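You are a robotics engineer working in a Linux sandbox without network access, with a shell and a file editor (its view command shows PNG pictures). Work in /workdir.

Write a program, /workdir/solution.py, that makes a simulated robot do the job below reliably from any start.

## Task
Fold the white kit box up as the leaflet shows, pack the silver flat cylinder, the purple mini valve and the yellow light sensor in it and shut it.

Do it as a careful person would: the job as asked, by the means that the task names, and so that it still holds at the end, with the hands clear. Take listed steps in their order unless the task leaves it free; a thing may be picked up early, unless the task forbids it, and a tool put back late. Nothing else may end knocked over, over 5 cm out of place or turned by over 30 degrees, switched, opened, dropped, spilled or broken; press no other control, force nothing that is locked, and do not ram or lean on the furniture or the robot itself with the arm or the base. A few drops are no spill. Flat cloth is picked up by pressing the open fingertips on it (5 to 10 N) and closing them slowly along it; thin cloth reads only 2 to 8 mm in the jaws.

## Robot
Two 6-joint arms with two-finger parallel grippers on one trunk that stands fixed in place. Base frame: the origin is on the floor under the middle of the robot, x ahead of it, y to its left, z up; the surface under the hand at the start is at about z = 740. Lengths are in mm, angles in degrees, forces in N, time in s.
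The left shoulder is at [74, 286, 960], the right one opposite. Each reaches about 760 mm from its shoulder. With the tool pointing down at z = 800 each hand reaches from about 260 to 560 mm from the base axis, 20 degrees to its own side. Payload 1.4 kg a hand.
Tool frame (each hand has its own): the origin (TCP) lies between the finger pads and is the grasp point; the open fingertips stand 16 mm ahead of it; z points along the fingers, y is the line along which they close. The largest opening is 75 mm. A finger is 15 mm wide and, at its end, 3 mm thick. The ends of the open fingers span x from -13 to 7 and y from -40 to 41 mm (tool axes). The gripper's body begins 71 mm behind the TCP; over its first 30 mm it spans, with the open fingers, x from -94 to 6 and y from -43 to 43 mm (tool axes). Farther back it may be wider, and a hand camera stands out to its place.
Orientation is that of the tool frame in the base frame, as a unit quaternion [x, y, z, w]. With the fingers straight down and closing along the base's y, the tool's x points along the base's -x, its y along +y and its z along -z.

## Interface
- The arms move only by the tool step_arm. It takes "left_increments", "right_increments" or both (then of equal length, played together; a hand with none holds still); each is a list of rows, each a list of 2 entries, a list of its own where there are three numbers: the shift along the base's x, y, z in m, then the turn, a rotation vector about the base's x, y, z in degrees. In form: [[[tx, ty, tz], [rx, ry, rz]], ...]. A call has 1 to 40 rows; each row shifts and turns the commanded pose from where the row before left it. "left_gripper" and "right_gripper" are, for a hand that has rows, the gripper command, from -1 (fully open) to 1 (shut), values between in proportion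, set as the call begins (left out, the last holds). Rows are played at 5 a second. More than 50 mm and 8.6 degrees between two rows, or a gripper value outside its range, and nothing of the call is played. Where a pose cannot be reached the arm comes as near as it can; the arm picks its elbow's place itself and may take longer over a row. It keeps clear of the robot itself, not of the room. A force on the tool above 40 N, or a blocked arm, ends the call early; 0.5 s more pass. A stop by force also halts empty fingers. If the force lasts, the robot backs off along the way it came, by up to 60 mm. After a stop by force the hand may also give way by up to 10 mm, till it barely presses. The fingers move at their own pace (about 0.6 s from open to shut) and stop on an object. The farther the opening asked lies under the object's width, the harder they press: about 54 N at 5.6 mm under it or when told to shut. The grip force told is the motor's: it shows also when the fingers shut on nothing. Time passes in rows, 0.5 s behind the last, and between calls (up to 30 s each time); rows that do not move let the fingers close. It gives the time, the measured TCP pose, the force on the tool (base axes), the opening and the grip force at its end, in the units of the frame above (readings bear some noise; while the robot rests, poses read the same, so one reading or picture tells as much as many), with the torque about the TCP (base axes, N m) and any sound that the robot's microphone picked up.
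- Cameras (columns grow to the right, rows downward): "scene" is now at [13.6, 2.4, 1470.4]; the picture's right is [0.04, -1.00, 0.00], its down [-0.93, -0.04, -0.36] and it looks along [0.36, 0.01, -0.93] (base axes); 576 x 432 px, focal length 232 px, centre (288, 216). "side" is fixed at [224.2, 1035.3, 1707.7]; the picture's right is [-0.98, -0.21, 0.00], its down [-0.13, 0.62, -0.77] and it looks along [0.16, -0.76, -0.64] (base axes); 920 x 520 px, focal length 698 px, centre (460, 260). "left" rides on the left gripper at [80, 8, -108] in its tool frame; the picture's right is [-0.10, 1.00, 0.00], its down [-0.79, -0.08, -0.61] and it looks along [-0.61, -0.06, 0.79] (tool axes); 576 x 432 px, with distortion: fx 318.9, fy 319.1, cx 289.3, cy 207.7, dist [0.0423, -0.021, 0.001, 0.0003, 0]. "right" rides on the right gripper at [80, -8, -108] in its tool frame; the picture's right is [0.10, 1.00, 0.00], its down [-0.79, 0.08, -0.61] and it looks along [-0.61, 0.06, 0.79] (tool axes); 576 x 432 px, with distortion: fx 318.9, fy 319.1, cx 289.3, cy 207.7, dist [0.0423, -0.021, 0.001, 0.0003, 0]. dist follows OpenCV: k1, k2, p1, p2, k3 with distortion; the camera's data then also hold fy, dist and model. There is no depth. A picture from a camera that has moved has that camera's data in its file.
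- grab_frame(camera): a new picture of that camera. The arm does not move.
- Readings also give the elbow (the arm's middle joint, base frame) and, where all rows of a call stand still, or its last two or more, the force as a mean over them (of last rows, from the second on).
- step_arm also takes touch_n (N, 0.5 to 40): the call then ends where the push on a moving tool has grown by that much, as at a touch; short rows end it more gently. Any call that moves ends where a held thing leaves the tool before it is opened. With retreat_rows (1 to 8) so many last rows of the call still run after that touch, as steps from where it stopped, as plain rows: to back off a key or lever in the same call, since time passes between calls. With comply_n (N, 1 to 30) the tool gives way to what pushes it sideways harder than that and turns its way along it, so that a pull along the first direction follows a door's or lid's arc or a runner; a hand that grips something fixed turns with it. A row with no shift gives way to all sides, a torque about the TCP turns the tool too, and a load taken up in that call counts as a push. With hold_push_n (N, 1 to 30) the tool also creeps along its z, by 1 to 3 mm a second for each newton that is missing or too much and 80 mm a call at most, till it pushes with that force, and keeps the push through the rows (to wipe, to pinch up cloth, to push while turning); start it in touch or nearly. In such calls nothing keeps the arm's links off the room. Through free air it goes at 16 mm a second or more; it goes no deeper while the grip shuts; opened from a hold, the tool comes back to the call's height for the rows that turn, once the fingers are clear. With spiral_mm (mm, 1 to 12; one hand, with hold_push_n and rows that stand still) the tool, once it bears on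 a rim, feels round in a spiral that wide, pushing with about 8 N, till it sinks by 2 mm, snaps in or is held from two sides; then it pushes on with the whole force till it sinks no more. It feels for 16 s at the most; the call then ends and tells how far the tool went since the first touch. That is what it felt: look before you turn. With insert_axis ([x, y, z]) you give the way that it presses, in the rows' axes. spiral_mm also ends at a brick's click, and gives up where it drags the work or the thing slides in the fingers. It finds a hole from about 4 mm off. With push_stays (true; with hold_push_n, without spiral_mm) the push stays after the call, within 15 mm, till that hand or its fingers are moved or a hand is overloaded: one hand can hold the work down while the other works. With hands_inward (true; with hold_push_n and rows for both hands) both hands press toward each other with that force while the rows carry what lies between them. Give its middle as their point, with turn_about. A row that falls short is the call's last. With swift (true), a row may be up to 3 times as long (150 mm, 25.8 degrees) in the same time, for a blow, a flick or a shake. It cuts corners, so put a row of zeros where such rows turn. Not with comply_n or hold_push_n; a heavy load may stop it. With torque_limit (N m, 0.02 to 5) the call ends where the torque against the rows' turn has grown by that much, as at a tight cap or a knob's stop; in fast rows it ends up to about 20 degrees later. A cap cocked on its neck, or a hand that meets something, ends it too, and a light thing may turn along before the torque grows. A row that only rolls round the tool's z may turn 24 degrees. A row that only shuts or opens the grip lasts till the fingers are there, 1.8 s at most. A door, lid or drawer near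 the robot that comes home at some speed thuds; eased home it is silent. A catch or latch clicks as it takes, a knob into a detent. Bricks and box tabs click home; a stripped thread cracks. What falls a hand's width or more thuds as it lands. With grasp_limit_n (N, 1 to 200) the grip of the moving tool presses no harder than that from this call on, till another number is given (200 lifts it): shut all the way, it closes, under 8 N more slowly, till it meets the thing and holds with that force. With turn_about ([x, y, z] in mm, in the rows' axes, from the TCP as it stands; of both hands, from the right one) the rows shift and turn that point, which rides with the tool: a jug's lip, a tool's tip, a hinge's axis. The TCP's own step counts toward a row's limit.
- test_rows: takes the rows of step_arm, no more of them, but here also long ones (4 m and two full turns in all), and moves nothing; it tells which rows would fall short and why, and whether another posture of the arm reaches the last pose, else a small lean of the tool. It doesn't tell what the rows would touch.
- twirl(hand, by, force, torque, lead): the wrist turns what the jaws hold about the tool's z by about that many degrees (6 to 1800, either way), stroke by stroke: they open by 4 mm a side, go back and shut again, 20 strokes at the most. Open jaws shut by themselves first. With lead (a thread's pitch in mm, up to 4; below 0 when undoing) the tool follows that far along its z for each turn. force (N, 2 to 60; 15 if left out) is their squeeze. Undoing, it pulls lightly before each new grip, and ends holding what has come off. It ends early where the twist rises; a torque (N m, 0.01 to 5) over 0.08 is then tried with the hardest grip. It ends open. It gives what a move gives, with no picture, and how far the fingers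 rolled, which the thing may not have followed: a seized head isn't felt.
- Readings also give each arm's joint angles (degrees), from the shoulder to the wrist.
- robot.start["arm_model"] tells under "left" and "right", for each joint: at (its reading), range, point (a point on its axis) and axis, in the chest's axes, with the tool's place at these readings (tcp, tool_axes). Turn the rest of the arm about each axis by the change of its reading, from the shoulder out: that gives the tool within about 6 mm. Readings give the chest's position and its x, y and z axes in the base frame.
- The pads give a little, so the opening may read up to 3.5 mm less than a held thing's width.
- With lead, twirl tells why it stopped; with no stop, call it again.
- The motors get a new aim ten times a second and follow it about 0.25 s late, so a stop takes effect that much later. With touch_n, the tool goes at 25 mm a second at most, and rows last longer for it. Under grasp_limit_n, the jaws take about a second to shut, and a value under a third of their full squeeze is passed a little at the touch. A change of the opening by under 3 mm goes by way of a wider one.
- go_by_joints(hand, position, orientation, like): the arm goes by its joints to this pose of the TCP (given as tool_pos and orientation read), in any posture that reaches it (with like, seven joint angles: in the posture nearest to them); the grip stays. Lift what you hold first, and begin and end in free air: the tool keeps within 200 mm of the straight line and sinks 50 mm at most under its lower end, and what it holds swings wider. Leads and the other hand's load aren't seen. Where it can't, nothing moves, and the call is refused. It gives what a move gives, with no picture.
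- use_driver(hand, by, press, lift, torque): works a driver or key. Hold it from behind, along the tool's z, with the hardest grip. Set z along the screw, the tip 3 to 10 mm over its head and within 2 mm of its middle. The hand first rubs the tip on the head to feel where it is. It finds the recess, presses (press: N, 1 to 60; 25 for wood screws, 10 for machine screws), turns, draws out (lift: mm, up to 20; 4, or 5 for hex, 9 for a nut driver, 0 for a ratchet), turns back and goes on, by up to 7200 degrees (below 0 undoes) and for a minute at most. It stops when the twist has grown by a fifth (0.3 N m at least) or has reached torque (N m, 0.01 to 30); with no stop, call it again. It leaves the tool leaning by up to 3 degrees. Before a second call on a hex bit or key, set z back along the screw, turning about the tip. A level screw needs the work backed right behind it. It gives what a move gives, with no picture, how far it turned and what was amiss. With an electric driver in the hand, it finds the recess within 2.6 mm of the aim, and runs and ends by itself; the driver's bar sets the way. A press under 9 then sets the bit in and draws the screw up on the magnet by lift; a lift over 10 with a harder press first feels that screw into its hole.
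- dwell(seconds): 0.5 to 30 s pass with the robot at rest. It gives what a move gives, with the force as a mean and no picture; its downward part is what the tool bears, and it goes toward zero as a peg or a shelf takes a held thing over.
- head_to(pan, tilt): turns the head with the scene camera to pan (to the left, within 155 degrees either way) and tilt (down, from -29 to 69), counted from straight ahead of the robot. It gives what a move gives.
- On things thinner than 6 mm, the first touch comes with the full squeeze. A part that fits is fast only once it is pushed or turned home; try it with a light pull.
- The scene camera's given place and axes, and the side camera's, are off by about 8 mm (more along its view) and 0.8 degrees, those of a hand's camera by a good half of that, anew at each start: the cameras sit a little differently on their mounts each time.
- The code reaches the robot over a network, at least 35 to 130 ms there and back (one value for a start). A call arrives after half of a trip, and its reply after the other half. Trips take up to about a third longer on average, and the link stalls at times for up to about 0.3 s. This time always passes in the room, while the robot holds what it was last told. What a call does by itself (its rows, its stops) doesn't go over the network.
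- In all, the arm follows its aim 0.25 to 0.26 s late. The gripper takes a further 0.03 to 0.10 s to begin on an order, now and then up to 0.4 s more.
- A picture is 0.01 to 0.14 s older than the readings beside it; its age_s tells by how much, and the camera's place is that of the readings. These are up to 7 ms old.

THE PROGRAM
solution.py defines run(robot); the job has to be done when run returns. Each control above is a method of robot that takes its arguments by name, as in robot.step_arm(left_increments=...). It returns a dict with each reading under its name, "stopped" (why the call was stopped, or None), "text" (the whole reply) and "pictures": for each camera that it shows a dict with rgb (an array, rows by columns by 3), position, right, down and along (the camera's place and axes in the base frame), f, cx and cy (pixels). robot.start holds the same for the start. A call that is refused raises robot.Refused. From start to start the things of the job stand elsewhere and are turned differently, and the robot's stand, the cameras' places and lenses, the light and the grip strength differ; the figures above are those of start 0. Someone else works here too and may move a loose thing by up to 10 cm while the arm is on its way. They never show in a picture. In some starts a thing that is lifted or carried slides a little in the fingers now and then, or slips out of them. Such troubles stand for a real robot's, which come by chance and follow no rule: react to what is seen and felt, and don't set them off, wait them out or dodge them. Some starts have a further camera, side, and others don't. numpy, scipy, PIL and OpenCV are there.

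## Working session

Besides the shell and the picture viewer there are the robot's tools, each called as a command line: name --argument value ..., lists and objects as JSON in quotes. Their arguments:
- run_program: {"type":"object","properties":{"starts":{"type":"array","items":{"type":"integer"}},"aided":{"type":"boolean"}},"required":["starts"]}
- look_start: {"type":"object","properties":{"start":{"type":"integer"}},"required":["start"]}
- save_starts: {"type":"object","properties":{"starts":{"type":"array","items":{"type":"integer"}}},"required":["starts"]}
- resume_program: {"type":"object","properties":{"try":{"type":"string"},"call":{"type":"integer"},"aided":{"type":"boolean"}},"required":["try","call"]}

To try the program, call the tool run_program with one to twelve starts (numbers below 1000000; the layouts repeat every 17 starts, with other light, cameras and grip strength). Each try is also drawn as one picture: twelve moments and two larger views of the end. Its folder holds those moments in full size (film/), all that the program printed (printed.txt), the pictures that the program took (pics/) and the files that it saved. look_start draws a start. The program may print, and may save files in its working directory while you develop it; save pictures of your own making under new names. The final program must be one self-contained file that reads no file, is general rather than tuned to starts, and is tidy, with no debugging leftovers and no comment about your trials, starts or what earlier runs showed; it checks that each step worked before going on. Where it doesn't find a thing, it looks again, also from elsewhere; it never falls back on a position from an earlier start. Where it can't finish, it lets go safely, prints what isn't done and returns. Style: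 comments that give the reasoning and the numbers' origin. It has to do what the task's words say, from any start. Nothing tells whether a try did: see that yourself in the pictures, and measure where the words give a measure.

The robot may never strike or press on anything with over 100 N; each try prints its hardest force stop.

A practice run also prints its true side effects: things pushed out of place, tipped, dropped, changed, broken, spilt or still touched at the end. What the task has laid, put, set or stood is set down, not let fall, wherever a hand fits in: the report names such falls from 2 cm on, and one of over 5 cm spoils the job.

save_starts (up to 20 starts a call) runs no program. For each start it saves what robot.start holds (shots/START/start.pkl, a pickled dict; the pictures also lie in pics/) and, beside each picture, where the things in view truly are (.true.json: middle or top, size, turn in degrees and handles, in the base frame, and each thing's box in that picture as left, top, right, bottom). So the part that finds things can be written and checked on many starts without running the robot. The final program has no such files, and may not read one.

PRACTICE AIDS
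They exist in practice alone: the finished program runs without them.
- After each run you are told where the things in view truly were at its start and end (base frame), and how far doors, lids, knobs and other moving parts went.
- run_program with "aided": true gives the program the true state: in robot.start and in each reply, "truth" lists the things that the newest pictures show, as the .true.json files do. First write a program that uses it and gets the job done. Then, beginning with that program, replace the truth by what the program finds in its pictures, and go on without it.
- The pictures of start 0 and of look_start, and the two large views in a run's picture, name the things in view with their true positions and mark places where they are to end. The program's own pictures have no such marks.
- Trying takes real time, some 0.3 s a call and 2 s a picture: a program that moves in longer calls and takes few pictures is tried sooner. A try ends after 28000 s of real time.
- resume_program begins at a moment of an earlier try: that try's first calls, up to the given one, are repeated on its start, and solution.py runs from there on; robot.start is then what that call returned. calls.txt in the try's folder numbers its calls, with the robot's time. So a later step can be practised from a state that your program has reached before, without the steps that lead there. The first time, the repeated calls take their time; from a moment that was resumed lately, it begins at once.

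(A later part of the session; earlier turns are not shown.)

```bash
cd /workdir; sed -n 420,700p src/7_fold.py
```

```text
            rig.move('left', held(80, 26, -40, taut=0.5), held(70, 22, -32), held(55, 18, -24),
                     held(42, 16, -18), step=20)
            rig.open('left', 30)
            rig.move('left', held(42, 16, -18, short=60))
        return self.look_at_lid({}, {'back': (0, 20, 30, 40, 50), 'lid': (10, 24), 'flap': -17})['back'] > 22

    def fold_wing(self, s):
        """Pinch the wing from its outer end and wind it in with the wrist, like an ear."""
        rig, name = self.rig, named('wing', s)
        self.pin_for_lid()
        rig.arms['left'].use([0, 0, TIP])

        def to(angle, short=0, wrist=None):
            p = self.box.bent({name: angle}).spot(name, [119 * s, 251.7 + short, 0])[0]
            R = self.box.bent({name: angle if wrist is None else wrist}).spot(name, ZERO)[1]
            return p, R @ END_ON @ rot_z(90 - 90 * s)

        # Square on the near wing, the gripper's body would meet the robot's plate.
        start = self.box.angle[name]
        wrist = next((a for a in np.arange(max(start, 45 * (s < 0)), start + 60, 3)
                      if joint_room('left', *to(start, 45, a)) > 6), start + 60)
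        p, R = to(start, 55, wrist)
        self.travel('left', (p + [40, 0, 50], R), 44, 150)
        rig.move('left', (p, R), to(start, 25, wrist))
        rig.settle('left')
        rig.move('left', to(start, 0, wrist), step=10)
        rig.pinch('left', to(wrist), 40)
        rig.move('left', *[to(a) for a in np.linspace(wrist, 152, 13)[1:]], turn=7)
        rig.dwell(20)
        rig.move('left', *[to(a) for a in np.linspace(152, 90, 6)[1:]], turn=7)
        rig.open('left', 25)
        rig.move('left', to(90, 110))
        # Only a square wing finds its way in between the sides.
        return self.look_at_lid({name: range(0, 100, 22), 'lid': (12, 24)})[name] > 78

    def fold_flap(self):
        """Fold the flap only a little past square: its spring is what will keep the lid shut."""
        rig = self.rig
        self.pin_for_lid()
        rig.arms['left'].use([0, 0, TIP])
        start, back = self.box.angle['flap'], self.box.angle['back']

        def to(flap, back, short=0):
            p, R = self.box.bent({'flap': flap, 'back': back}).spot('flap', [-10, 303.5 + short, 0])
            return p, R @ rot_z(18) @ END_ON    # askew, to keep the wrist within its range

        self.travel('left', to(start, back, 55), 44, 150)
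        rig.move('left', to(start, back, 35))
        rig.settle('left')
        rig.move('left', to(start, back), step=10)
        rig.pinch('left', to(start, back), 40)
        # The lid is let down meanwhile, or the hand would end up over the other one.
        rig.move('left', *[to(a, np.interp(a, [30, 98], [back, 12]))
                           for a in np.linspace(start, 98, 12)[1:]], turn=7)
        rig.dwell(5)
        rig.move('left', *[to(*each) for each in np.linspace([98, 12], [55, 28], 5)[1:]], turn=7)
        rig.open('left', 30)
        rig.move('left', to(55, 28, 45))
        self.park('left')
        return self.look_at_lid({'back': (15, 25, 35), 'lid': (12, 24), 'flap': (52, start)})['flap'] > 35

    def push_lid(self):
        """Push the lid over from behind until the wings have entered and the flap hangs over the
        front wall. The right hand holds the front wall down until the flap needs its place."""
        rig = self.rig
        self.park('left')
        self.look_at_lid()
        self.pin('right', -10, -74, rot_y(-15) @ rot_x(42) @ DOWN, 10, 48)
        rig.arms['left'].use([1, 0, TIP])
        start = self.box.angle['back'], self.box.angle['lid']

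        def to(back, lid, r, push=0, short=0):
            p, R = self.box.bent({'back': back, 'lid': lid}).spot('lid', [10, 129.6 + r, -3.5 - short])
            pitch = np.interp(back + lid, [35, 60, 115, 152], [8, 20, 40, 50])
            return p, self.box.R @ rot_x(pitch - 90) @ DOWN, push * R[:, 2]

        p, R, _ = to(*start, 110, short=15)
        self.travel('left', (p - 110 * R[:, 2] + 70 * UP, R), 0, 150)
        rig.move('left', (p - 90 * R[:, 2], R), (p, R))
        rig.settle('left')
        way = ((45, 14, 97, 1.3), (55, 16, 90, 1.5), (65, 17, 82, 1.7), (78, 20, 76, 2), (90, 24, 75, 2.3))
        rig.move('left', to(*start, 110), *[to(*each) for each in way if sum(each[:2]) > sum(start)], step=12)
        rig.move('left', to(90, 32, 76, 2.7), to(90, 40, 77, 3), to(90, 48, 78, 3), to(90, 54, 78, 3), step=6)
        p, R = rig.arms['right'].aim
        self.pins.pop('right')
        rig.move('right', (p, R), (p + self.box.R @ [0, -40, 25], R), (p + self.box.R @ [0, -60, 70], R))
        rig.move('left', to(90, 62, 78, 3), step=5)
        self.expect({'back': 90, 'lid': 62})

    def shut(self):
        """Tuck the flap in behind the front wall and press the lid level."""
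        rig, right, left = self.rig, self.rig.arms['right'], self.rig.arms['left']
        self.push_lid()
        offset = ZERO

        def to(v, z, push=0, press=0, lean=0):
            return self.at([0, v, z] + offset, rot_x(lean) @ DOWN, [0, push, -press])

        # The right hand's inner finger takes over the lid, with the outer one before the flap.
        right.use([1, -30, TIP])
        rig.swing('right', to(-105, 160), 60)
        rig.move('right', to(-101, 125, lean=4))
        rig.settle('right')
        rig.move('right', to(-99, 102, 0, 1.3, 4), step=6)
        # The left fingers stand behind the back wall, or the light box would slide off the push.
        p, R = left.aim
        left.use([-5, 0, TIP])
        rig.move('left', left.aim, (p + self.box.R @ [0, 50, 25], R), (self.at([0, 120, 90])[0], R))
        R = tool(-90, 41)
        rig.swing('left', self.at([0, 120, 50], R), 50)
        for v, z, step in ((96, 16, 25), (88, 11, 4)):
            rig.move('left', self.at([0, v, z], R), step=step)
            rig.settle('left')
        rig.move('left', self.at([0, 88, 7.5], R, -4 * UP), self.at([0, 88, 7.5], R, [0, -2, -15]), step=4)
        offset = np.array([0, np.clip(self.where('left')[1] - 88, -4, 4), 0])
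        # The outer pad folds the flap back until it lies flat on it, its edge over the opening.
        rig.move('right', to(-90, 95, 0, 1.3, 4), to(-85, 89, 0.5, 1.4, 4), step=5)
        rig.move('right', to(-78, 87, 4, 2.2, 3), to(-70, 85, 7, 2.8, 2), to(-61, 84, 9, 3.3), step=3)
        # The pads don't slide on card, so hand, flap and lid turn as one about the lid's hinge.
        hinge, (p, R) = self.at([0, 86, 49.5])[0], right.aim
        turn = self.box.R @ rot_x(np.degrees((self.where('right')[2] - 60) / 140)) @ self.box.R.T
        p = np.r_[p[:2], right.tip()[0][2]]
        rig.move('right', (hinge + turn @ (p - hinge), turn @ R, turn @ right.force), step=3, turn=1.5)
        # The flap's edge is inside. The outer finger lets go, and the inner one presses on.
        right.use([1, 30, TIP])
        p, R = right.tip()
        right.use([1, 37.5, TIP])
        right.aim = (p + 7.5 * R[:, 1], R)
        rig.move('right', (p, R, -2.4 * UP), gap=75, step=2, wait=3)
        R = self.box.R @ rot_x(-3) @ DOWN
        rig.move('right', (p, R, -3 * UP), turn=3)
        for push in (6, 9, 12, 15):
            rig.move('right', (np.r_[p[:2], TABLE + 51], R, -push * UP), step=3)
            if self.where('right')[2] < 52:
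                break
        self.rise('right', 120)
        self.rise('left', 120)
        self.expect({'lid': 90, 'flap': 90})
        self.park()
        rig.dwell(5)
        return self.look_at_lid({}, *[dict(zip(('back', 'lid', 'flap'), angles)) for angles in (
            (88, 75, 95), (60, 40, 65), (50, 30, 60), (40, 25, 60))])['lid'] > 84

    def choose_places(self):
        """Where the box is to lie for the tray's folds, and where for the lid's.

        Nearer than x = 368 the hands meet the robot's plate, and beyond 385 the far side is out
        of reach. A fingertip needs 15 mm of table beside the near side, or else none at all. The
        box is turned and moved from there only as far as it takes to keep off the leaflet.
        """
        edge = self.table.edge
        x = max(368, edge + 155) if edge <= 232 else min(edge + 126, 376)

        def best(places, outermost):
            def merit(place):
                box = Box(*place)
                clear = self.table.clearance(np.array([box.at(p)[0] for p in outermost]))
                return min(clear, 18) - length((place - places[0]) * [0.3, 0.1, 1])
            return max(places, key=merit)

        # The outermost points are the blank's far corners and those of the hands at work there.
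        self.work_place = best(np.array(list(product([x], (-65, -80, -95), (0, 2, 4, 6)))),
                               [[128, 261, 0], [128, 180, 0], [140, 120, 0], [165, -15, 10]])
        self.lid_place = best(np.array(list(product((404, 401, 398), [-103], [16]))), [[203, 175, 90]])

    def steps(self):
        """(what is to be done, the step, its arguments, how often it may be tried)"""
        yield 'finding the blank', self.begin, (), 2
        yield 'calibrating the arms', self.calibrate, (self.first_sights,), 3
        self.choose_places()
        yield 'clearing the way', self.clear_the_way, (), 12
        yield 'sliding the blank into reach', self.slide, (self.work_place,), 7
        yield 'calibrating the arms', self.calibrate, (self.working_sights,), 3
        if self.overhangs():
            yield 'folding the sides up', self.loosen_overhang, (), 3
        else:
            yield 'folding the sides up', self.loosen_side, (-1,), 3
        yield 'folding the sides up', self.loosen_side, (1,), 3
        for s in (1, -1):
            yield 'folding the sides up', self.fold_side, (s,), 3
        for hand, s in (('right', -1), ('right', 1), ('left', 1), ('left', -1)):
            yield 'folding the ears in', self.fold_ear, (hand, s), 3
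        yield 'folding the front wall up', self.loosen_front, (), 4
        yield 'folding the front wall up', self.raise_front, (), 3
        yield 'locking the inner wall', self.roll_front, (), 4
        yield 'raising the lid', self.shift_tray, (), 3
        yield 'raising the lid', self.loosen_lid, (), 4
        yield 'raising the lid', self.raise_lid, (), 3
        for s in (1, -1):
            yield 'folding the wings in', self.fold_wing, (s,), 3
        yield 'folding the flap in', self.fold_flap, (), 3
        for name in PARTS:
            yield f'packing the {name}', self.pack, (name,), 8
        yield 'shutting the lid', self.shut, (), 4

    def begin(self):
        self.find_blank()
        if abs(self.box.place[2]) > 90:
            self.rig.mirror()
            self.head = None
            self.box = None
            self.find_blank()
        return True

    def let_go(self):
        """Free both hands without pulling on the card, and take them away."""
        rig = self.rig
        for arm in rig.arms.values():
            arm.let_rest()
        if self.held:
            hand, _, _, (p, R), gap = self.held
            if abs(rig.arms[hand].gap - gap) < 8:
                self.put(p, R, self.safe_height())
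            self.held = None
        for hand, arm in rig.arms.items():
            p, R = arm.aim
            if hand not in self.pins and p[2] < TABLE + self.safe_height():
                rig.open(hand, min(arm.gap + 16, 75))
                back = next((d for d in (55, 35, 15) if joint_room(hand, p - d * R[:, 2], R, arm.point) > 1), 0)
                rig.move(hand, (p - back * R[:, 2], R), step=12)
        self.park()
        for hand in SIDE:
            rig.anchor(hand)

    def attempt(self, step, arguments, tries):
        upset = False
        for _ in range(tries):
            try:
                if upset:
                    self.let_go()
                    if self.box:
                        self.find_box()
                    upset = False
                if step(*arguments):
                    return True
            except Setback as setback:
                print(f'Beginning the step anew: {setback}.')
                upset = True
        return False


def run(robot):
    job = Job(robot)
    for what, *step in job.steps():
        if not job.attempt(*step):
            print(f'Not done: {what}, and all that comes after it.')
            break
    for _ in range(3):
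        try:
            return job.let_go()
        except Setback as setback:
            print(f'The hands are not clear yet: {setback}.')
```

```bash
cd /workdir; cat src/6_parts.py; cat hooks.py; cat sm build
```

```text
# ---------------------------------------------------------------------------------------------
# The three parts
# ---------------------------------------------------------------------------------------------

GRIP_HEIGHT = 4.5               # fingertips over the table in a grasp: just clear of any card
TILTS = (0, 10, -10, 20, -20, 30, -30, 38)  # leans about the closing axis, which keep the pads flat
SLOTS = (44, -44, 0)            # u of the parts in the box: each leaves a finger's room beside it


def hover(p, R):
    """The fingertips' place from which the hand's camera has a part at p well in view."""
    return p + 55 * (UP - R[:, 2] * [1, 1, 0])


class Packer(Bench):
    """Finds, grasps and sets down the parts."""

    def __init__(self, robot):
        super().__init__(robot)
        self.work_place = self.lid_place = None
        self.slots = {}         # part: its slot in the box
        self.held = None        # hand, part, tilt, the place it came from and the opening

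    def in_tray(self, place, margin=0):
        u, v, _ = self.box.local(np.r_[place[:2], TABLE])
        return abs(u) < 90 - margin and abs(v + 0.5) < 77 - margin

    def on_table(self, x, y):
        return self.table.inside(x, y) > 5

    def off_box(self, x, y):
        u, v, _ = np.moveaxis(self.box.local(np.dstack([x, y, 0 * x])), 2, 0)
        return self.on_table(x, y) & ((abs(u) > 125) | (v < -115) | (v > 300))

    def seek(self, name, allowed, view=None):
        """A part's (x, y, yaw) from the first head pose that shows it; None if none does."""
        if view is None:
            self.park()
        for head in HEAD_POSES:
            if view is None or head != HEAD_POSES[0]:
                view = self.scene(head)
            place = view.find_part(name, TABLE_MIDDLE, 750, allowed)
            if place is not None:
                return place
        return None

    def locate(self, name, view=None):
        """The box's edges can pass for the cylinder's stripes, so the bare table comes first."""
        for allowed in (self.off_box, self.on_table):
            place = self.seek(name, allowed, view)
            if place is not None:
                return place
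        raise Setback(f'the {name} is not in sight')

    def spy(self, hand, name, near, reach):
        """The part's place as the hand's camera sees it."""
        place = self.rig.picture(hand).find_part(name, near[:2], reach,
                                                 ignore=self.rig.arms[hand].finger_mask())
        if place is None:
            raise Setback(f'the {name} is not where it was')
        return place

    def grips(self, hand, name, place, spare):
        """(room, tilt, R) of each way to have the fingers round a part, spare mm wider than it."""
        p, gap = np.r_[place[:2], TABLE + GRIP_HEIGHT + CARD * self.in_tray(place)], PARTS[name][1][1] + spare
        options = []
        for tilt, turn in product(TILTS, (0, 180)):
            R = tool(place[2] + turn, tilt)
            room = min(self.room(hand, at, R, gap) for at in (p, p + 25 * UP, hover(p, R)))
            if room > 3:
                options.append((min(room, 10), tilt, R))
        return options

    def drops(self, hand, name):
        """(room, tilt, R, place) of each way to set a part into a free slot of the box."""
        free = [u for u in SLOTS if u not in [at for part, at in self.slots.items() if part != name]]
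        places = [np.r_[self.at([u, v, 0])[0][:2], self.box.place[2] + 90]
                  for u in free for v in (0, 15 * SIDE[hand])]
        return [(*grip, place) for place in places for grip in self.grips(hand, name, place, 8)]

    def drag(self, hand, name, place):
        """Where no grasp fits, draw the part toward the middle of the arm's reach under the shut
        fingers, which grip it better than the table does."""
        top = np.r_[place[:2], TABLE + PARTS[name][1][2]]
        way = rot_z(heading([400, 400 * SIDE[hand]] - place[:2]))[:, 0]
        toward = heading(top - shoulder(hand))
        R = max((tool(toward + turn, tilt) for tilt in (20, 30, 38, 0, -20, -35)
                 for turn in (0, 45, -45, 90, -90)),
                key=lambda R: min(self.room(hand, top, R, 0), self.room(hand, top + 70 * way, R, 0),
                                  self.room(hand, hover(top, R), R), 10))
        self.travel(hand, (hover(top, R), R), 75, self.safe_height())
        top[:2] = self.spy(hand, name, place, 110)[:2]
        if length(top[:2] - place[:2]) > 25:
            return
        self.rig.move(hand, (top + 15 * UP, R), gap=0, wait=3)
        self.rig.settle(hand)
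        self.rig.move(hand, (top, R), (top, R, -5 * UP), step=4)
        self.rig.move(hand, (top + 70 * way, R, 2 * way - 5 * UP), step=10)
        self.rig.move(hand, (self.rig.arms[hand].tip()[0], R))
        self.rise(hand)

    def pick(self, hand, name, place, merit):
        """Grasp the part, in the way that merit(room, tilt) likes best. It is looked at again from
        each new pose over it, since someone may have moved it."""
        arm, width = self.rig.arms[hand], PARTS[name][1][1]
        arm.use([0, 0, TIP])
        steady = False
        for looks in range(5):
            spare = 12 if self.in_tray(place) else 24
            options = self.grips(hand, name, place, spare)
            if not options:
                self.drag(hand, name, place)
                return False
            _, tilt, R = max(options, key=lambda option: merit(*option[:2])
                             + np.trace(option[2].T @ arm.aim[1]) * (looks > 0))
            p = np.r_[place[:2], TABLE + CARD * self.in_tray(place)]
            turn = length(rotation_vector(R.T @ arm.aim[1]))
            if steady and turn < 22:
                break
            height = 55 if looks and turn < 45 and not self.in_tray(place) else self.safe_height()
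            self.travel(hand, (hover(p, R), R), 75, height)
            seen = self.spy(hand, name, place, 110)
            steady = length(seen[:2] - place[:2]) < 15 and abs(wrap(seen[2] - place[2], 180)) < 12
            place = seen
        else:
            raise Setback(f'the {name} does not show a steady place')
        self.rig.move(hand, (p + 32 * UP, R), gap=width + spare)
        self.rig.settle(hand)
        self.rig.move(hand, (p, R), (p, R, -3 * UP), step=6)
        floor = arm.tip()[0][2]
        if floor > p[2] + 10:
            raise Setback(f'a finger has landed on the {name}')
        grip = np.r_[p[:2], floor + GRIP_HEIGHT]
        self.rig.move(hand, (grip, R))
        gap = self.rig.pinch(hand, (grip, R), 45)
        if gap < 12:
            raise Setback(f'the jaws missed the {name}')
        self.held = (hand, name, tilt, (grip, R), gap)
        self.rig.move(hand, (grip + 20 * UP, R), step=8)
        return True

    def put(self, p, R, height):
        """Carry the held part at that height and set it down, the fingertips ending at p."""
        hand, name, _, _, gap = self.held
        arm = self.rig.arms[hand]
        self.travel(hand, (p + 50 * UP, R), height=height)
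        self.rig.move(hand, (p + 28 * UP, R))
        self.rig.settle(hand)
        if arm.gap < 12:
            raise Setback(f'the {name} has slipped out')
        # The push brings it flat on the floor even if it has slid or swung in the fingers.
        self.rig.move(hand, (p, R), (p, R, -3 * UP), step=6)
        self.held = None
        self.rig.open(hand, gap + 10, (np.r_[p[:2], max(p[2], arm.tip()[0][2])], R))
        self.rig.move(hand, self.overhead(hand, p, R, 30), self.overhead(hand, p, R, 60), step=15)

    def in_the_way(self, place, margin=0):
        """Whether a part there would be met by the blank as it slides, or by the low hands."""
        p = np.r_[place[:2], TABLE]
        for where, (wide, front, back) in ((self.work_place, (175, -235, 345)),
                                           (self.lid_place, (125, -130, 430))):
            u, v, _ = Box(*where).local(p)
            if np.hypot(max(abs(u) - wide, 0), max(front - v, v - back, 0)) < 40 + margin:
                return True
        way = self.work_place - self.box.place
        return any(Box(*(self.box.place + t * way), self.box.angle).distance(p[None]) < 38 + 25 * t + margin
                   for t in np.linspace(0.1, 1, 10) if not self.tray_done())

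    def tray_done(self):
        return self.box.angle['inner'] > 80

    def set_aside(self, name, place, others):
        """Move a part to the nearest bare place that is out of the way and easy to reach."""
        hand = self.nearer_hand(place)
        if not self.pick(hand, name, place, lambda room, tilt: room - abs(tilt) / 5):
            return
        tilt, origin = self.held[2], self.held[3][0]
        spots = [np.array([x, y * SIDE[hand]]) for x in range(200, 540, 20) for y in range(260, 640, 20)]
        for spot in sorted(spots, key=lambda spot: length(spot - origin[:2])):
            radial = spot - shoulder(hand)[:2]
            if (250 < length(radial) < 420 and self.table.inside(*spot)[0] > 45
                    and all(length(spot - other[:2]) > 90 for other in others)
                    and not self.in_the_way(spot, 15)):
                # Lying along the arm's reach, it can later be grasped at any lean.
                p, R = np.r_[spot, TABLE + GRIP_HEIGHT], tool(heading(radial), tilt)
                if min(self.room(hand, p + z * UP, R) for z in (0, 55)) > 6:
                    return self.put(p, R, 50 if self.safe_height() < 140 else self.safe_height())
        raise Setback(f'there is no free place for the {name}')

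    @staticmethod
    def nearer_hand(place):
        return 'left' if place[1] > 0 else 'right'

    def clear_the_way(self):
        """Set one part aside that lies in the way. Returns whether there was none."""
        self.park()
        view = self.scene()
        places = {name: self.locate(name, view) for name in PARTS}
        for name, place in places.items():
            if self.in_the_way(place):
                self.set_aside(name, place, [p for other, p in places.items() if other != name])
                return False
        return True

    def pack(self, name):
        """Returns whether the part is seen to lie in the box."""
        if name in self.slots:
            # The jaws held it until it stood on the floor, but the walls or the shade hide it.
            if self.seek(name, self.off_box) is None:
                return True
            del self.slots[name]
        place = self.locate(name)
        if self.in_tray(place, 18):
            return self.note_slot(name, place)
        hand = self.nearer_hand(place)
        drops = self.drops(hand, name)

        def suits(drop, tilt):
            # The left hand reaches the far slot worst, so the right hand fills that one first.
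            far = self.box.local(np.r_[drop[3][:2], TABLE])[0] * (hand == 'right')
            return drop[0] - abs(drop[1] - tilt) / 3 + far / 20

        def best(tilt):
            # Set down within 12 degrees of its lean in the grasp, a part lies flat to 7 mm.
            near = [drop for drop in drops if abs(drop[1] - tilt) <= 12]
            return max(near, key=lambda drop: suits(drop, tilt), default=None)

        def merit(room, tilt):
            return -99 if best(tilt) is None else room + suits(best(tilt), tilt) - abs(tilt) / 10

        if max((merit(*grip[:2]) for grip in self.grips(hand, name, place, 24)), default=0) < -90:
            self.set_aside(name, place, [self.locate(other) for other in PARTS
                                         if other != name and other not in self.slots])
            return False
        if not self.pick(hand, name, place, merit):
            return False
        if best(self.held[2]) is None:
            raise Setback(f'the {name} is held at a lean that does not suit the box')
        _, _, R, slot = best(self.held[2])
        # The right hand comes in over the front wall, the left one over the raised lid.
        self.put(np.r_[slot[:2], TABLE + CARD + GRIP_HEIGHT], R,
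                 90 if hand == 'right' else self.safe_height())
        self.note_slot(name, slot)
        self.rig.move(hand, self.overhead(hand, *self.rig.arms[hand].aim, 85))
        self.rig.open(hand, 75)
        return self.in_tray(self.spy(hand, name, slot, 24), 18)

    def note_slot(self, name, place):
        across = self.box.local(np.r_[place[:2], TABLE])[0]
        self.slots[name] = min(SLOTS, key=lambda u: abs(u - across))
        return True




# ============ development hooks ============
import base64, inspect, pickle, traceback, builtins, re
np.set_printoptions(precision=1, suppress=True, linewidth=250)
_log = open('log.txt', 'w')
def print(*a):
    _log.write(re.sub(r'\[ +', '[', re.sub(' +', ' ', ' '.join(str(x) for x in a))) + '\n'); _log.flush()
TRUE = {'back wall': 'back', 'lid': 'lid', 'lid flap': 'flap', 'front wall': 'front', 'wall top': 'top', 'inner wall': 'inner'}
for _k, _s in (('right', '+'), ('left', '-')):
    TRUE.update({_k + ' side': 'side' + _s, _k + ' front ear': 'front ear' + _s, _k + ' back ear': 'back ear' + _s, _k + ' lid wing': 'wing' + _s})
class Spy:
    def __init__(s, robot, n=0): s.r, s.n, s.start, s.Refused, s.truth, s.last = robot, n, robot.start, robot.Refused, {}, None
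    def __getattr__(s, name):
        def call(**k):
            r = getattr(s.r, name)(**k); s.n += 1
            if name == 'test_rows': return r
            s.last = r; s.truth = {t['name']: t for t in r.get('truth') or []}; return r
        return call
PROBE = False; cv2.setNumThreads(1)
TRUST = False
class D: job = spy = None; pics = []; told = {}; depth = 0
def truth():
    m = isinstance(D.job.rig.robot, Mirror); out = {}
    for n, t in D.spy.truth.items():
        if 'now' in t:
            k = TRUE.get(n[14:])
            if k: out[k.translate(str.maketrans('+-', '-+')) if m else k] = round(t['now'])
        elif n == 'white kit box' or n in PARTS:
            x, y, z = t['centre']; yaw = t['yaw']
            if m: y, yaw = -y, wrap(180 - yaw)
            out['box' if n[0] == 'w' else n.split()[-1]] = (round(x), round(y), round(yaw), round(z - 740)) + (('tilt', t['tilt']) if t.get('tilt') else ())
    return out
def news():
    t = truth(); ch = {k: v for k, v in t.items() if k not in D.told or (v != D.told[k] if isinstance(v, tuple) else abs(v - D.told[k]) > 1)}; D.told.update(ch)
    return ' '.join(f"{k.replace(' ', '_')}={str(v).replace(' ', '')}" for k, v in ch.items())
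def caller():
    f = inspect.currentframe().f_back.f_back; names = []
    while f:
        if f.f_code.co_name in dir(Job) and f.f_code.co_name not in ('attempt',) and not f.f_code.co_name.startswith('_'): names.append((f.f_code.co_name, f.f_lineno))
        f = f.f_back
    return '/'.join(n for n, _ in names[::-1][:2]) + (f':{names[-1][1]}' if names else '')
_play = Rig.play
def play(s, plans, *a, **k):
    try: _play(s, plans, *a, **k)
    finally:
        j = D.job; out = []
        for h in plans:
            arm = s.arms[h]; p = arm.tip()[0]; R = j.box.R if j.box else np.eye(3)
            out.append(f"{h[0]}{np.round(j.box.local(p) if j.box else p).astype(int)} e{np.round((p - arm.aim[0]) @ R).astype(int)} F{np.round(arm.load @ R).astype(int)} g{arm.gap:.0f}")
        known = ('stops so far', 'time', 'left_', 'right_', 'chest', 'head pan', 'left joints allow', 'right joints allow')
        extra = [l[:200] for l in D.spy.last['text'].split('\n') if l and not l.startswith(known)] if D.spy.last else []
        if PROBE:
            for h in plans:
                p, R, _ = forward(h, s.arms[h].command); P = hand_points(round(s.arms[h].gap)) @ R.T + p
                d = np.hypot(np.hypot(np.maximum(P[:, 0] - 160, 0), np.maximum(abs(P[:, 2] - 841) - 25, 0)), np.maximum(abs(P[:, 1]) - 435, 0)).min()
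                if d < 32:
                    t = D.spy.test_rows(**{(OTHER[h] if isinstance(s.robot, Mirror) else h) + '_increments': [[[-0.004, 0, 0], [0, 0, 0]]] * 9})['text']; out.append(f'PLATE {d:.0f} ' + t[:150].replace('\n', '|'))
        print(' ', D.spy.n, caller(), *out, news(), *(['NOTE', extra] if extra else []))
Rig.play = play
_picture = Rig.picture
def picture(s, camera):
    v = _picture(s, camera); j = D.job; real = list(D.spy.last['pictures'].values())[0]
    pic = s.robot.picture(real) if isinstance(s.robot, Mirror) else real
    D.pics.append(dict(n=D.spy.n, cam=camera, tag=caller(), pic={**pic, 'rgb': cv2.imencode('.png', np.ascontiguousarray(pic['rgb']))[1]}, pose=(v.p, v.R, v.pivot), truth=truth(), box=j.box and (j.box.place, dict(j.box.angle))))
    return v
Rig.picture = picture
_look = Bench.look
def look(s, camera, *g):
    before = s.box.place
    try:
        if not TRUST or not g: return _look(s, camera, *g)
        D.spy.grab_frame(camera=OTHER.get(camera, camera) if isinstance(s.rig.robot, Mirror) else camera)
        true = {n: truth().get(n, D.told.get(n, g[0].get(n, 0))) for x in g for n in x}
        try: _look(s, camera, true)
        except Setback: pass
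        s.box = s.box.bent(true); return s.box.angle
    finally:
        t = truth(); h = sorted({n for x in g for n in x}); D.pics[-1].update(pose=(D.fitview.p, D.fitview.R, D.fitview.pivot), guesses=g, result=(s.box.place, dict(s.box.angle)))
        print(' ', D.spy.n, 'LOOK', camera, 'd', s.box.place - before, 'err', s.box.place - t['box'][:3] if 'box' in t else '?', *[f'{n}={s.box.angle[n]:.0f}({t.get(n)})' for n in h], D.fit, news())
Bench.look = look
_fit = View.fit
def fit(s, *a, **k):
    f = _fit(s, *a, **k)
    if getattr(D, 'fitview', None) is not s or f.support > D.best: D.fitview, D.best, D.fit = s, f.support, f'{len(f.hits)}/{len(f.sought)}'
    return f
View.fit = fit
_part = View.find_part
def find_part(s, name, *a, **k):
    p = _part(s, name, *a, **k); D.pics[-1].update(pose=(s.p, s.R, s.pivot)); print(' ', D.spy.n, 'PART', name, p, truth().get(name.split()[-1])); return p
View.find_part = find_part
_adjust = Bench.adjust
def adjust(s):
    _adjust(s); z = np.hstack([a.misfit(a.errors, s.lies) for a in s.rig.arms.values()]); print(' ', D.spy.n, 'SIGHT', D.fit, 'chi', round((z**2).sum()), len(z), s.box.place, news())
Bench.adjust = adjust
CLASSES = {c.__name__: c for c in (Job, Rig, Arm, Box, Table, View, Mirror)}
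def freeze(x):
    if isinstance(x, Spy): return ('@spy',)
    if isinstance(x, type): return None
    if isinstance(x, Mirror): return ('@mirror',)
    if isinstance(x, View): return ('@', 'View', {k: v for k, v in x.__dict__.items() if k in ('p', 'R', 'focal', 'centre', 'distortion')})
    if type(x).__name__ in CLASSES: return ('@', type(x).__name__, freeze(x.__dict__))
    if isinstance(x, dict): return {k: freeze(v) for k, v in x.items()}
    if isinstance(x, np.ndarray) and x.size > 50000 and x.dtype == np.float32: return np.uint8(np.clip(x, 0, 255))
    return x
def thaw(x):
    if isinstance(x, tuple) and x and isinstance(x[0], str):
        if x[0] == '@spy': return D.spy
        if x[0] == '@mirror': m = Mirror.__new__(Mirror); m.robot = D.spy; return m
        if x[0] == '@': o = CLASSES[x[1]].__new__(CLASSES[x[1]]); o.__dict__ = thaw(x[2]); return o
    if isinstance(x, dict): return {k: thaw(v) for k, v in x.items()}
    if isinstance(x, np.ndarray) and x.size > 50000 and x.dtype == np.uint8: return np.float32(x)
    return x
import zlib
def run(robot):
    skip = 0
    if RESUME:
        skip, n, state = pickle.loads(zlib.decompress(base64.b64decode(RESUME))); D.spy = Spy(robot, n); D.job = thaw(state); D.job.rig.refused = robot.Refused
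    else: D.spy = Spy(robot); D.job = Job(D.spy)
    job = D.job; count = [0]; real = Job.attempt
    def attempt(s, step, arguments, tries):
        k = count[0]; count[0] += 1
        if k < skip: return True
        if k >= STOP_AT: return False
        open(f'ck_{k}.pkl', 'wb').write(zlib.compress(pickle.dumps((k, D.spy.n, freeze(job)))))
        name = step.__name__ + str([a for a in arguments if isinstance(a, (str, int))] or '')
        def logged(*a):
            print('STEP', k, name, 'call', D.spy.n); ok = step(*a); print('DONE' if ok else 'FAILED', k, name); return ok
        return real(s, logged, arguments, tries)
    Job.attempt = attempt
    try: _run(robot, job)
    except Exception: print(traceback.format_exc())
    finally:
        pickle.dump(D.pics, open('log.pkl', 'wb')); print('END', D.spy.n, truth())
#!/bin/bash
# sm RUN [from_step]: steps, looks and setbacks of a run, compactly
for d in /workdir/runs/$1*; do echo "== $(basename $d)"; awk -v k=${2:-0} '/^STEP/{on=($2>=k)} on||/^END|^Not|Error/' $d/log.txt | grep -v "^ [0-9]* [a-z_/]*:[0-9]* [lr]\[.*[^]]$\|SIGHT\|^DONE" | python3 -c "
import sys,re
o=''
for l in sys.stdin:
    l=l.rstrip()
    if l.startswith('STEP'): o+='\n'+l[5:].replace(' call ','@').replace(\"'\",'')
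    elif ' LOOK ' in l:
        m=re.match(r' (\d+) LOOK (\w)\w* d \[.*?\] err (\[.*?\]|\?) ?(.*?) ?(\d+/\d+)',l); e=[float(x) for x in m[3].strip('[]').split()] if m[3]!='?' else [0,0,0]
        o+=f' |{m[1]}{m[2]} '+(str([round(x) for x in e]).replace(' ','') if max(map(abs,e[:2]))>3.5 or abs(e[2])>1.5 else '')+m[4]+' '+m[5]
    elif ' PART ' in l:
        m=re.match(r' (\d+) PART \w+ \w+ (\w)\w* (\[.*?\]|None) (.*)',l)
        try: a=[float(x) for x in m[3].strip('[]').split()]; t=eval(m[4]); o+=f' {m[2]}{m[1]}({a[0]-t[0]:.0f},{a[1]-t[1]:.0f},{(a[2]-t[2]+90)%180-90:.0f})'
        except Exception: o+=f' {m[2]}{m[1]}{m[3]}{m[4]}'
    elif l.startswith('FAILED'): o+=' FAILED'
    elif 'heard' in l and 'click' in l: o+=' click'
    else: o+='\n  '+l[:230]
print(o.strip())"; done
#!/bin/bash
# build [dev [stop_at [run_dir step]]]
cd /workdir
if [ "$1" != dev ]; then cat src/[1-9]*.py > solution.py
else ( cat src/[1-9]*.py | sed 's/^def run(robot):/def _run(robot, job):/; /^    job = Job(robot)$/d'; cat hooks.py; echo "STOP_AT = ${2:-99}"; [ -n "$X" ] && cat $X
  if [ -n "$3" ]; then echo "RESUME = '$(base64 -w0 runs/$3/ck_$4.pkl)'"; grep -m1 "^STEP $4 " runs/$3/log.txt >&2; else echo "RESUME = None"; fi ) > solution.py
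fi
python3 -m py_compile solution.py && python3 -m pyflakes solution.py 2>/dev/null | head
```

```bash
cd /workdir; cat src/3_vision.py; ls runs/063*; nproc
```

```text
# ---------------------------------------------------------------------------------------------
# Pictures
# ---------------------------------------------------------------------------------------------

# name: (colour class, length, width and height of the part's body, without rod or plug)
PARTS = {'purple mini valve': ('purple', (70, 25, 18)),
         'yellow light sensor': ('yellow', (50, 32, 18)),
         'silver flat cylinder': ('metal', (50, 36, 19))}


def block(xs, ys, zs):
    return np.array(list(product(xs, ys, zs)), float)


class View:
    """One picture with its camera."""

    def __init__(self, picture):
        self.p = np.array(picture['position'], float)
        u, _, vt = np.linalg.svd(np.transpose([picture[k] for k in ('right', 'down', 'along')]))
        self.R = u @ vt
        self.pivot = self.p         # the point about which the camera's axes are uncertain
        self.focal = np.array([picture['f'], picture.get('fy', picture['f'])], float)
        self.centre = np.array([picture['cx'], picture['cy']], float)
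        self.distortion = np.array(picture.get('dist', np.zeros(5)), float)
        rgb = cv2.GaussianBlur(np.float32(picture['rgb']), (0, 0), 0.7)
        self.light = rgb.max(2)
        # Blue less some red is high on the card and low on wood and on the card's brown cuts.
        self.white = (rgb[..., 2] - rgb[..., 0] / 2) / (cv2.blur(self.light, (11, 11)) + 20)
        # The grippers and the robot's plate are broad black patches; a cut edge is a thin one.
        black = np.uint8(self.light < 0.36 * np.percentile(self.light, 95))
        broad = cv2.morphologyEx(black, cv2.MORPH_OPEN, np.ones((9, 9), np.uint8))
        self.hidden = cv2.dilate(broad, np.ones((7, 7), np.uint8)) > 0
        self.colour = self.classify(np.log(rgb + 4))

    @staticmethod
    def classify(log_rgb):
        """Colour classes, from log ratios to the table's wood, which takes out light and cast.

        Against the wood, blue over green reads +0.27 on card and metal, +0.7 on the valve and
        -1.0 on the sensor; the card is 0.24 brighter.
        """
        red, green, blue = np.moveaxis(log_rgb, 2, 0)
        red, blue = red - green, blue - green
        wood = (abs(red - 0.15) < 0.12) & (abs(blue + 0.36) < 0.17) & (green > 4.2)
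        if wood.sum() > 500:
            red, green, blue = (each - np.median(each[wood]) for each in (red, green, blue))
        else:
            red, green, blue = red - 0.13, green - 5.1, blue + 0.32
        purple = (blue > 0.48) & (red > -0.08)
        neutral = (blue > 0.13) & ~purple
        return {'wood': (abs(blue + 0.03) < 0.16) & (abs(red) < 0.15) & (green > -0.8),
                'yellow': blue < -0.45, 'purple': purple,
                'card': neutral & (green > -0.2), 'grey': neutral & (green <= -0.2),
                'black': green < -0.8}

    def project(self, points):
        X = (points - self.p) @ self.R
        depth = np.maximum(X[..., 2], 1e-3)
        x, y = X[..., 0] / depth, X[..., 1] / depth
        r = np.minimum(x * x + y * y, 2.5)
        k1, k2, p1, p2, k3 = self.distortion
        radial = 1 + r * (k1 + r * (k2 + r * k3))
        return self.centre + self.focal * np.stack(
            [x * radial + 2 * p1 * x * y + p2 * (r + 2 * x * x),
             y * radial + p1 * (r + 2 * y * y) + 2 * p2 * x * y], -1)

    def on_table(self, image, xs, ys):
        """The image as it falls on the table top: rows are xs, columns ys."""
        x, y = np.meshgrid(xs, ys, indexing='ij')
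        pixels = np.float32(np.clip(self.project(np.dstack([x, y, 0 * x + TABLE])), -9, 9999))
        return cv2.remap(np.float32(image), pixels[..., 0], pixels[..., 1], cv2.INTER_LINEAR)

    def search(self, score, solids, centre, reach, yaws, step, ring, allowed=None):
        """Slide a thing's silhouette over the table. Returns the best (x, y, yaw) and its worth.

        solids are sets of points whose hulls make up the thing, about its foot's middle. The
        worth is the score inside the silhouette, less that in a ring round it, per area.
        """
        shadows = []
        for yaw in yaws:
            rays = [solid @ rot_z(yaw).T + [*centre, TABLE] - self.p for solid in solids]
            shadows.append([(self.p + ray * (TABLE - self.p[2]) / ray[:, 2:])[:, :2] - centre
                            for ray in rays])
        ring = int(np.ceil(ring / step))
        half = int(max(abs(s).max() for each in shadows for s in each) / step) + ring + 1
        span = int(reach / step)
        line = step * np.arange(-span - half, span + half + 1)
        field = self.on_table(score, centre[0] + line, centre[1] + line)
        x, y = np.meshgrid(centre[0] + line[half:-half], centre[1] + line[half:-half], indexing='ij')
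        barred = 0 if allowed is None else 9 * ~allowed(x, y)
        best = (-np.inf, None)
        for yaw, shadow in zip(yaws, shadows):
            mask = np.zeros((2 * half + 1,) * 2, np.float32)
            for points in shadow:
                corners = np.int32(np.round(16 * (points[:, ::-1] / step + half)))
                cv2.fillConvexPoly(mask, cv2.convexHull(corners), 1, shift=4)
            template = 2 * mask - cv2.dilate(mask, np.ones((2 * ring + 1,) * 2, np.uint8))
            worth = cv2.matchTemplate(field, template, cv2.TM_CCORR) / mask.sum() - barred
            k = np.unravel_index(worth.argmax(), worth.shape)
            if worth[k] > best[0]:
                best = (worth[k], np.array([x[k], y[k], yaw]))
        return best[1], best[0]

    def find_box(self, angles, centre, reach, yaws):
        """The box, bent as given, from its silhouette on the wood; None if it isn't there."""
        solids = [points - UP * TABLE for points in Box(0, 0, 0, angles).outlines()]
        score = 1.0 * (self.colour['card'] | self.colour['grey']) - self.colour['wood']
        place, worth = self.search(score * ~self.hidden, solids, centre, reach, yaws, 4, 16)
        if worth < 0.6:
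            return None
        fit = self.fit(Box(*place, angles), (6, 4, 3), [10, 10, 0.01, 0.01, 0.01, 4], own_pivot=True)
        return Box(*fit.box.place, angles)

    def find_part(self, name, centre, reach, allowed=None, ignore=False):
        """(x, y, yaw) of a part's body within reach of centre; None if it isn't there."""
        colour, (long, wide, high) = PARTS[name]
        c = self.colour

        def filtered(mask, how, width):
            pixels = int(width * self.focal[0] / length(self.p - [*centre, TABLE])) | 1
            kernel = cv2.getStructuringElement(cv2.MORPH_ELLIPSE, (max(pixels, 3),) * 2)
            return cv2.morphologyEx(np.uint8(mask), how, kernel) > 0

        foreign = np.any([c[k] for k in ('wood', 'yellow', 'purple') if k != colour], 0)
        if colour == 'metal':
            # Metal is as grey as card in the shade, but its black grooves lie under 10 mm apart.
            contrast = cv2.morphologyEx(np.log(self.light + 4), cv2.MORPH_GRADIENT, np.ones((3, 3)))
            own = filtered(contrast > 0.2, cv2.MORPH_CLOSE, 10) & ~foreign
            score = rough_score = 1.3 * own - 0.3 - 0.7 * foreign
            # The cylinder's sides mirror the table, so only its top and its rod are seen.
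            solids = [block((-long / 2, long / 2), (-wide / 2, wide / 2), (high - 2, high)),
                      block((long / 2, long / 2 + 18), (-4, 4), (6, 14))]
        else:
            # The valve's black coil and its label count toward its silhouette; the robot doesn't.
            own = c[colour]
            coil = c['black'] & ~filtered(c['black'], cv2.MORPH_OPEN, 36)
            score = 1.0 * (filtered(own, cv2.MORPH_CLOSE, 16) | coil & (colour == 'purple')) - foreign
            rough_score = score / 5 + 0.8 * own
            solids = [block((-long / 2, long / 2), (-wide / 2, wide / 2), (0, high))]
        heed = np.logical_not(ignore)
        rough, worth = self.search(rough_score * heed, solids, centre, reach,
                                   range(0, 180 * len(solids), 15), 3, 6, allowed)
        # Stripes alone are worth up to 0.75 on the valve's label or among the box's walls.
        if worth < (0.28 if colour != 'metal' else 0.8 if reach > 50 else 0.55):
            return None
        return self.search(score * heed, solids, rough[:2], 18, rough[2] + np.arange(-24, 25, 3), 1, 6)[0]

    def visible_rim(self, box):
        """The rim points at which this camera should see white end: their numbers, their pixels
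        and normals that point away from the white."""
        R, p = box.frames()
        points = box.rim(np.arange(len(RIM_AT)))
        rays = (self.p - points) / length(self.p - points)[:, None]
        up = R[RIM_PANEL, :, 2] * RIM_FACE[:, None]
        out = np.einsum('nij,nj->ni', R[RIM_PANEL], RIM_OUT)
        face = (up * rays).sum(1) > 0.12
        cut = (RIM_BEYOND < 0) & ((out * rays).sum(1) > 0.2)
        # A crease shows as an edge only where the panel beyond it is turned away.
        ends = (RIM_BEYOND < 0) | ((R[RIM_BEYOND, :, 2] * rays).sum(1) * RIM_FACE < 0)
        pixels = self.project(points)
        inside = ((pixels > 3) & (pixels < np.array(self.light.shape[::-1]) - 4)).all(1)
        seen = np.nonzero((face & ends | cut) & inside & ((points - self.p) @ self.R[:, 2] > 40))[0]
        seen = seen[~self.hidden[tuple(np.int32(pixels[seen, ::-1].T + 0.5))]]
        covered, backed = np.zeros((2, len(seen)), bool)
        for i, (normals, offsets) in enumerate(HULLS):
            a, b = (self.p - p[i]) @ R[i], (points[seen] - p[i]) @ R[i]
            share = a[2] / (a[2] - b[:, 2] + 1e-9)
            hit = a[:2] + (b[:, :2] - a[:2]) * share[:, None]
            meets = ((hit @ normals.T - offsets).max(1) < 1) & (RIM_PANEL[seen] != i) & (share > 0)
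            covered |= meets & (share < 1)
            backed |= meets & (share > 1) & (RIM_BEYOND[seen] != i)
        # A brown cut stands out against card on either side; a white face against the table.
        seen = seen[~covered & np.where(backed, cut[seen], face[seen])]
        points, pixels, up, out = points[seen], pixels[seen], up[seen], out[seen]
        along = self.project(points + np.cross(up, out)) - pixels
        normal = np.c_[along[:, 1], -along[:, 0]] / (length(along)[:, None] + 1e-9)
        away = self.project(points + np.where(cut[seen, None], -up, out)) - pixels
        return seen, pixels, normal * np.sign((away * normal).sum(1))[:, None]

    def match(self, box, reach):
        """For each visible rim point, the place within reach pixels where the white ends."""
        numbers, pixels, normals = self.visible_rim(box)
        steps = np.arange(-reach - 1, reach + 1.01, 0.5)
        rays = (pixels[:, None] + steps[None, :, None] * normals[:, None])[..., ::-1].T
        white = map_coordinates(self.white, rays, order=1, cval=np.nan).T
        drop = np.nan_to_num(white[:, :-4] - white[:, 4:])
        drop[map_coordinates(self.hidden, rays, order=0).T[:, 2:-2]] = 0
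        steps = steps[2:-2]
        # Among clear edges the nearest is taken rather than the strongest.
        merit = np.minimum(drop, 0.2 + drop / 10) * (1 - 0.3 * (steps / reach)**2)
        k = np.clip(merit.argmax(1), 1, len(steps) - 2)
        a, b, c = (drop[np.arange(len(k)), k + d] for d in (-1, 0, 1))
        offset = steps[k] + 0.5 * np.clip(0.5 * (a - c) / np.minimum(a - 2 * b + c, -1e-6), -1, 1)
        found = b > 0.05
        return numbers[found], (pixels + offset[:, None] * normals)[found], normals[found], numbers

    def fit(self, box, reaches, doubt, hinges=(), own_pivot=False):
        """Move and bend the box until its rim lies on the picture's edges.

        doubt holds the expected errors of the shift, the turn and each hinge.
        """
        pivot = box.p if own_pivot else self.pivot
        change = np.zeros(6 + len(hinges))
        weight = prior = np.diag(1 / np.square(doubt))
        hits = sought = np.zeros(0, int)
        for reach in reaches:
            numbers, pixels, normals, sought = self.match(box.moved(change, pivot, hinges), reach)
            if len(numbers) < 8:
                break

            def misses(trial):
                shown = self.project(box.moved(trial, pivot, hinges).rim(numbers))
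                return ((shown - pixels) * normals).sum(1)

            miss, step = misses(change), np.zeros(len(change))
            slope = np.transpose([(misses(change + d) - miss) * 20 for d in np.eye(len(change)) / 20])
            for _ in range(6):      # least squares, reweighted against false matches
                trust = 0.25 / (max(0.5, reach / 5)**2 + (miss + slope @ step)**2)
                weight = slope.T @ (trust[:, None] * slope) + prior
                step = -np.linalg.solve(weight, slope.T @ (trust * miss) + prior @ change)
            change = change + step
            hits = numbers[abs(miss + slope @ step) < 1.2]
        return Fit(box.moved(change, pivot, hinges), np.linalg.inv(weight), hits, sought)


class Fit:
    """A box fitted to a picture, with the numbers of the rim points sought and found."""

    def __init__(self, box, covariance, hits, sought):
        self.box, self.covariance, self.hits, self.sought = box, covariance, hits, sought
        self.share = len(hits) / max(len(sought), 1)
        self.support = len(hits) - 0.35 * len(sought)


class Table:
    """What the scene camera shows of the table: its near edge, bare wood and what stands behind."""
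    XS, YS = np.arange(120, 1000, 4.0), np.arange(-800, 800, 4.0)

    def __init__(self, view, box):
        wood = view.on_table(view.colour['wood'], self.XS, self.YS) > 0.5
        card = np.zeros(wood.shape, np.uint8)
        for outline in box.outlines():
            corners = (outline[:, 1::-1] - [self.YS[0], self.XS[0]]) / 4
            cv2.fillConvexPoly(card, cv2.convexHull(np.int32(corners + 0.5)), 1)
        # Whatever is smaller than 90 mm one way is a loose part, and the table goes on under it.
        top = cv2.morphologyEx(np.uint8(wood) | card, cv2.MORPH_OPEN, np.ones((3, 3), np.uint8))
        top = cv2.morphologyEx(top, cv2.MORPH_CLOSE, np.ones((15, 15), np.uint8))
        pieces = label(top)[0]
        self.top = pieces == np.bincount(pieces[card > 0]).argmax()
        first = self.top.argmax(0)
        # The table's front face adds 7 mm of wood. Where the robot's plate hides the near edge,
        # this is the plate's rim, which errs safe.
        self.edge = np.median(self.XS[first[self.top.any(0) & (abs(self.YS) < 420)]]) + 7
        self.top[self.XS < self.edge] = False
        start = np.searchsorted(self.XS, self.edge + 40)
        ends = np.argmin(np.vstack([self.top[start:], np.zeros(len(self.YS), bool)]), 0)
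        far = np.where(ends > 10, self.XS[start + ends - 1], 999)
        self.far = minimum_filter1d(median_filter(far, 15), 5)
        self.inland = 4 * cv2.distanceTransform(np.uint8(self.top), cv2.DIST_L2, 5)

    def inside(self, x, y):
        """How far inside the free table top a place lies."""
        return map_coordinates(self.inland, [(np.atleast_1d(x) - self.XS[0]) / 4,
                                             (np.atleast_1d(y) - self.YS[0]) / 4], order=1)

    def clearance(self, points):
        """How near the points come to the leaflet, which leans back 27 degrees, or to the plate.

        The robot's plate reaches to x = 160 between z = 816 and 866; the robot refuses to bring a
        hand nearer to it than about 20 mm.
        """
        x, y, z = points.T
        leaflet = (np.interp(y, self.YS, self.far) + 0.45 * (z - TABLE) - x).min()
        plate = np.hypot(np.maximum(x - 160, 0), np.maximum(abs(z - 841) - 25, 0))
        return min(leaflet, np.hypot(plate, np.maximum(abs(y) - 435, 0)).min() - 20)


runs/063_start17:
calls.txt
ck_0.pkl
ck_1.pkl
ck_10.pkl
ck_11.pkl
ck_12.pkl
ck_13.pkl
ck_14.pkl
ck_15.pkl
ck_16.pkl
ck_17.pkl
ck_18.pkl
ck_2.pkl
ck_3.pkl
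ck_4.pkl
ck_5.pkl
ck_6.pkl
ck_7.pkl
ck_8.pkl
ck_9.pkl
film
film.png
log.pkl
log.txt
pics
printed.txt
solution.py

runs/063_start18:
calls.txt
ck_0.pkl
ck_1.pkl
ck_2.pkl
ck_3.pkl
ck_4.pkl
ck_5.pkl
film
film.png
log.pkl
log.txt
pics
printed.txt
solution.py

runs/063_start19:
calls.txt
ck_0.pkl
ck_1.pkl
ck_2.pkl
ck_3.pkl
ck_4.pkl
ck_5.pkl
film
film.png
log.pkl
log.txt
pics
printed.txt
solution.py

runs/063_start20:
calls.txt
ck_0.pkl
ck_1.pkl
ck_10.pkl
ck_11.pkl
ck_12.pkl
ck_13.pkl
ck_14.pkl
ck_15.pkl
ck_16.pkl
ck_17.pkl
ck_18.pkl
ck_2.pkl
ck_3.pkl
ck_4.pkl
ck_5.pkl
ck_6.pkl
ck_7.pkl
ck_8.pkl
ck_9.pkl
film
film.png
log.pkl
log.txt
pics
printed.txt
solution.py

runs/063_start21:
calls.txt
ck_0.pkl
ck_1.pkl
ck_10.pkl
ck_11.pkl
ck_12.pkl
ck_13.pkl
ck_14.pkl
ck_15.pkl
ck_16.pkl
ck_17.pkl
ck_18.pkl
ck_19.pkl
ck_2.pkl
ck_20.pkl
ck_21.pkl
ck_22.pkl
ck_23.pkl
ck_24.pkl
ck_25.pkl
ck_3.pkl
ck_4.pkl
ck_5.pkl
ck_6.pkl
ck_7.pkl
ck_8.pkl
ck_9.pkl
film
film.png
log.pkl
log.txt
pics
printed.txt
solution.py

runs/063_start22:
calls.txt
ck_0.pkl
ck_1.pkl
ck_10.pkl
ck_11.pkl
ck_12.pkl
ck_13.pkl
ck_14.pkl
ck_15.pkl
ck_16.pkl
ck_17.pkl
ck_18.pkl
ck_19.pkl
ck_2.pkl
ck_20.pkl
ck_21.pkl
ck_22.pkl
ck_23.pkl
ck_24.pkl
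ck_25.pkl
ck_3.pkl
ck_4.pkl
ck_5.pkl
ck_6.pkl
ck_7.pkl
ck_8.pkl
ck_9.pkl
film
film.png
log.pkl
log.txt
pics
printed.txt
solution.py

runs/063_start23:
calls.txt
ck_0.pkl
ck_1.pkl
ck_10.pkl
ck_11.pkl
ck_12.pkl
ck_13.pkl
ck_14.pkl
ck_15.pkl
ck_16.pkl
ck_17.pkl
ck_18.pkl
ck_2.pkl
ck_3.pkl
ck_4.pkl
ck_5.pkl
ck_6.pkl
ck_7.pkl
ck_8.pkl
ck_9.pkl
film
film.png
log.pkl
log.txt
pics
printed.txt
solution.py

runs/063_start24:
calls.txt
ck_0.pkl
ck_1.pkl
ck_10.pkl
ck_11.pkl
ck_12.pkl
ck_13.pkl
ck_14.pkl
ck_15.pkl
ck_16.pkl
ck_17.pkl
ck_18.pkl
ck_19.pkl
ck_2.pkl
ck_20.pkl
ck_21.pkl
ck_22.pkl
ck_23.pkl
ck_24.pkl
ck_25.pkl
ck_3.pkl
ck_4.pkl
ck_5.pkl
ck_6.pkl
ck_7.pkl
ck_8.pkl
ck_9.pkl
film
film.png
log.pkl
log.txt
pics
printed.txt
solution.py

runs/063_start25:
calls.txt
ck_0.pkl
ck_1.pkl
ck_2.pkl
ck_3.pkl
ck_4.pkl
ck_5.pkl
film
film.png
log.pkl
log.txt
pics
printed.txt
solution.py

runs/063_start27:
calls.txt
ck_0.pkl
ck_1.pkl
ck_10.pkl
ck_11.pkl
ck_12.pkl
ck_13.pkl
ck_14.pkl
ck_15.pkl
ck_16.pkl
ck_17.pkl
ck_2.pkl
ck_3.pkl
ck_4.pkl
ck_5.pkl
ck_6.pkl
ck_7.pkl
ck_8.pkl
ck_9.pkl
film
film.png
log.pkl
log.txt
pics
printed.txt
solution.py

runs/063_start31:
calls.txt
ck_0.pkl
ck_1.pkl
ck_10.pkl
ck_11.pkl
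ck_12.pkl
ck_13.pkl
ck_14.pkl
ck_15.pkl
ck_16.pkl
ck_17.pkl
ck_18.pkl
ck_2.pkl
ck_3.pkl
ck_4.pkl
ck_5.pkl
ck_6.pkl
ck_7.pkl
ck_8.pkl
ck_9.pkl
film
film.png
log.pkl
log.txt
pics
printed.txt
solution.py

runs/063_start33:
calls.txt
ck_0.pkl
ck_1.pkl
ck_10.pkl
ck_11.pkl
ck_12.pkl
ck_13.pkl
ck_14.pkl
ck_15.pkl
ck_16.pkl
ck_17.pkl
ck_18.pkl
ck_2.pkl
ck_3.pkl
ck_4.pkl
ck_5.pkl
ck_6.pkl
ck_7.pkl
ck_8.pkl
ck_9.pkl
film
film.png
log.pkl
log.txt
pics
printed.txt
solution.py
2
```

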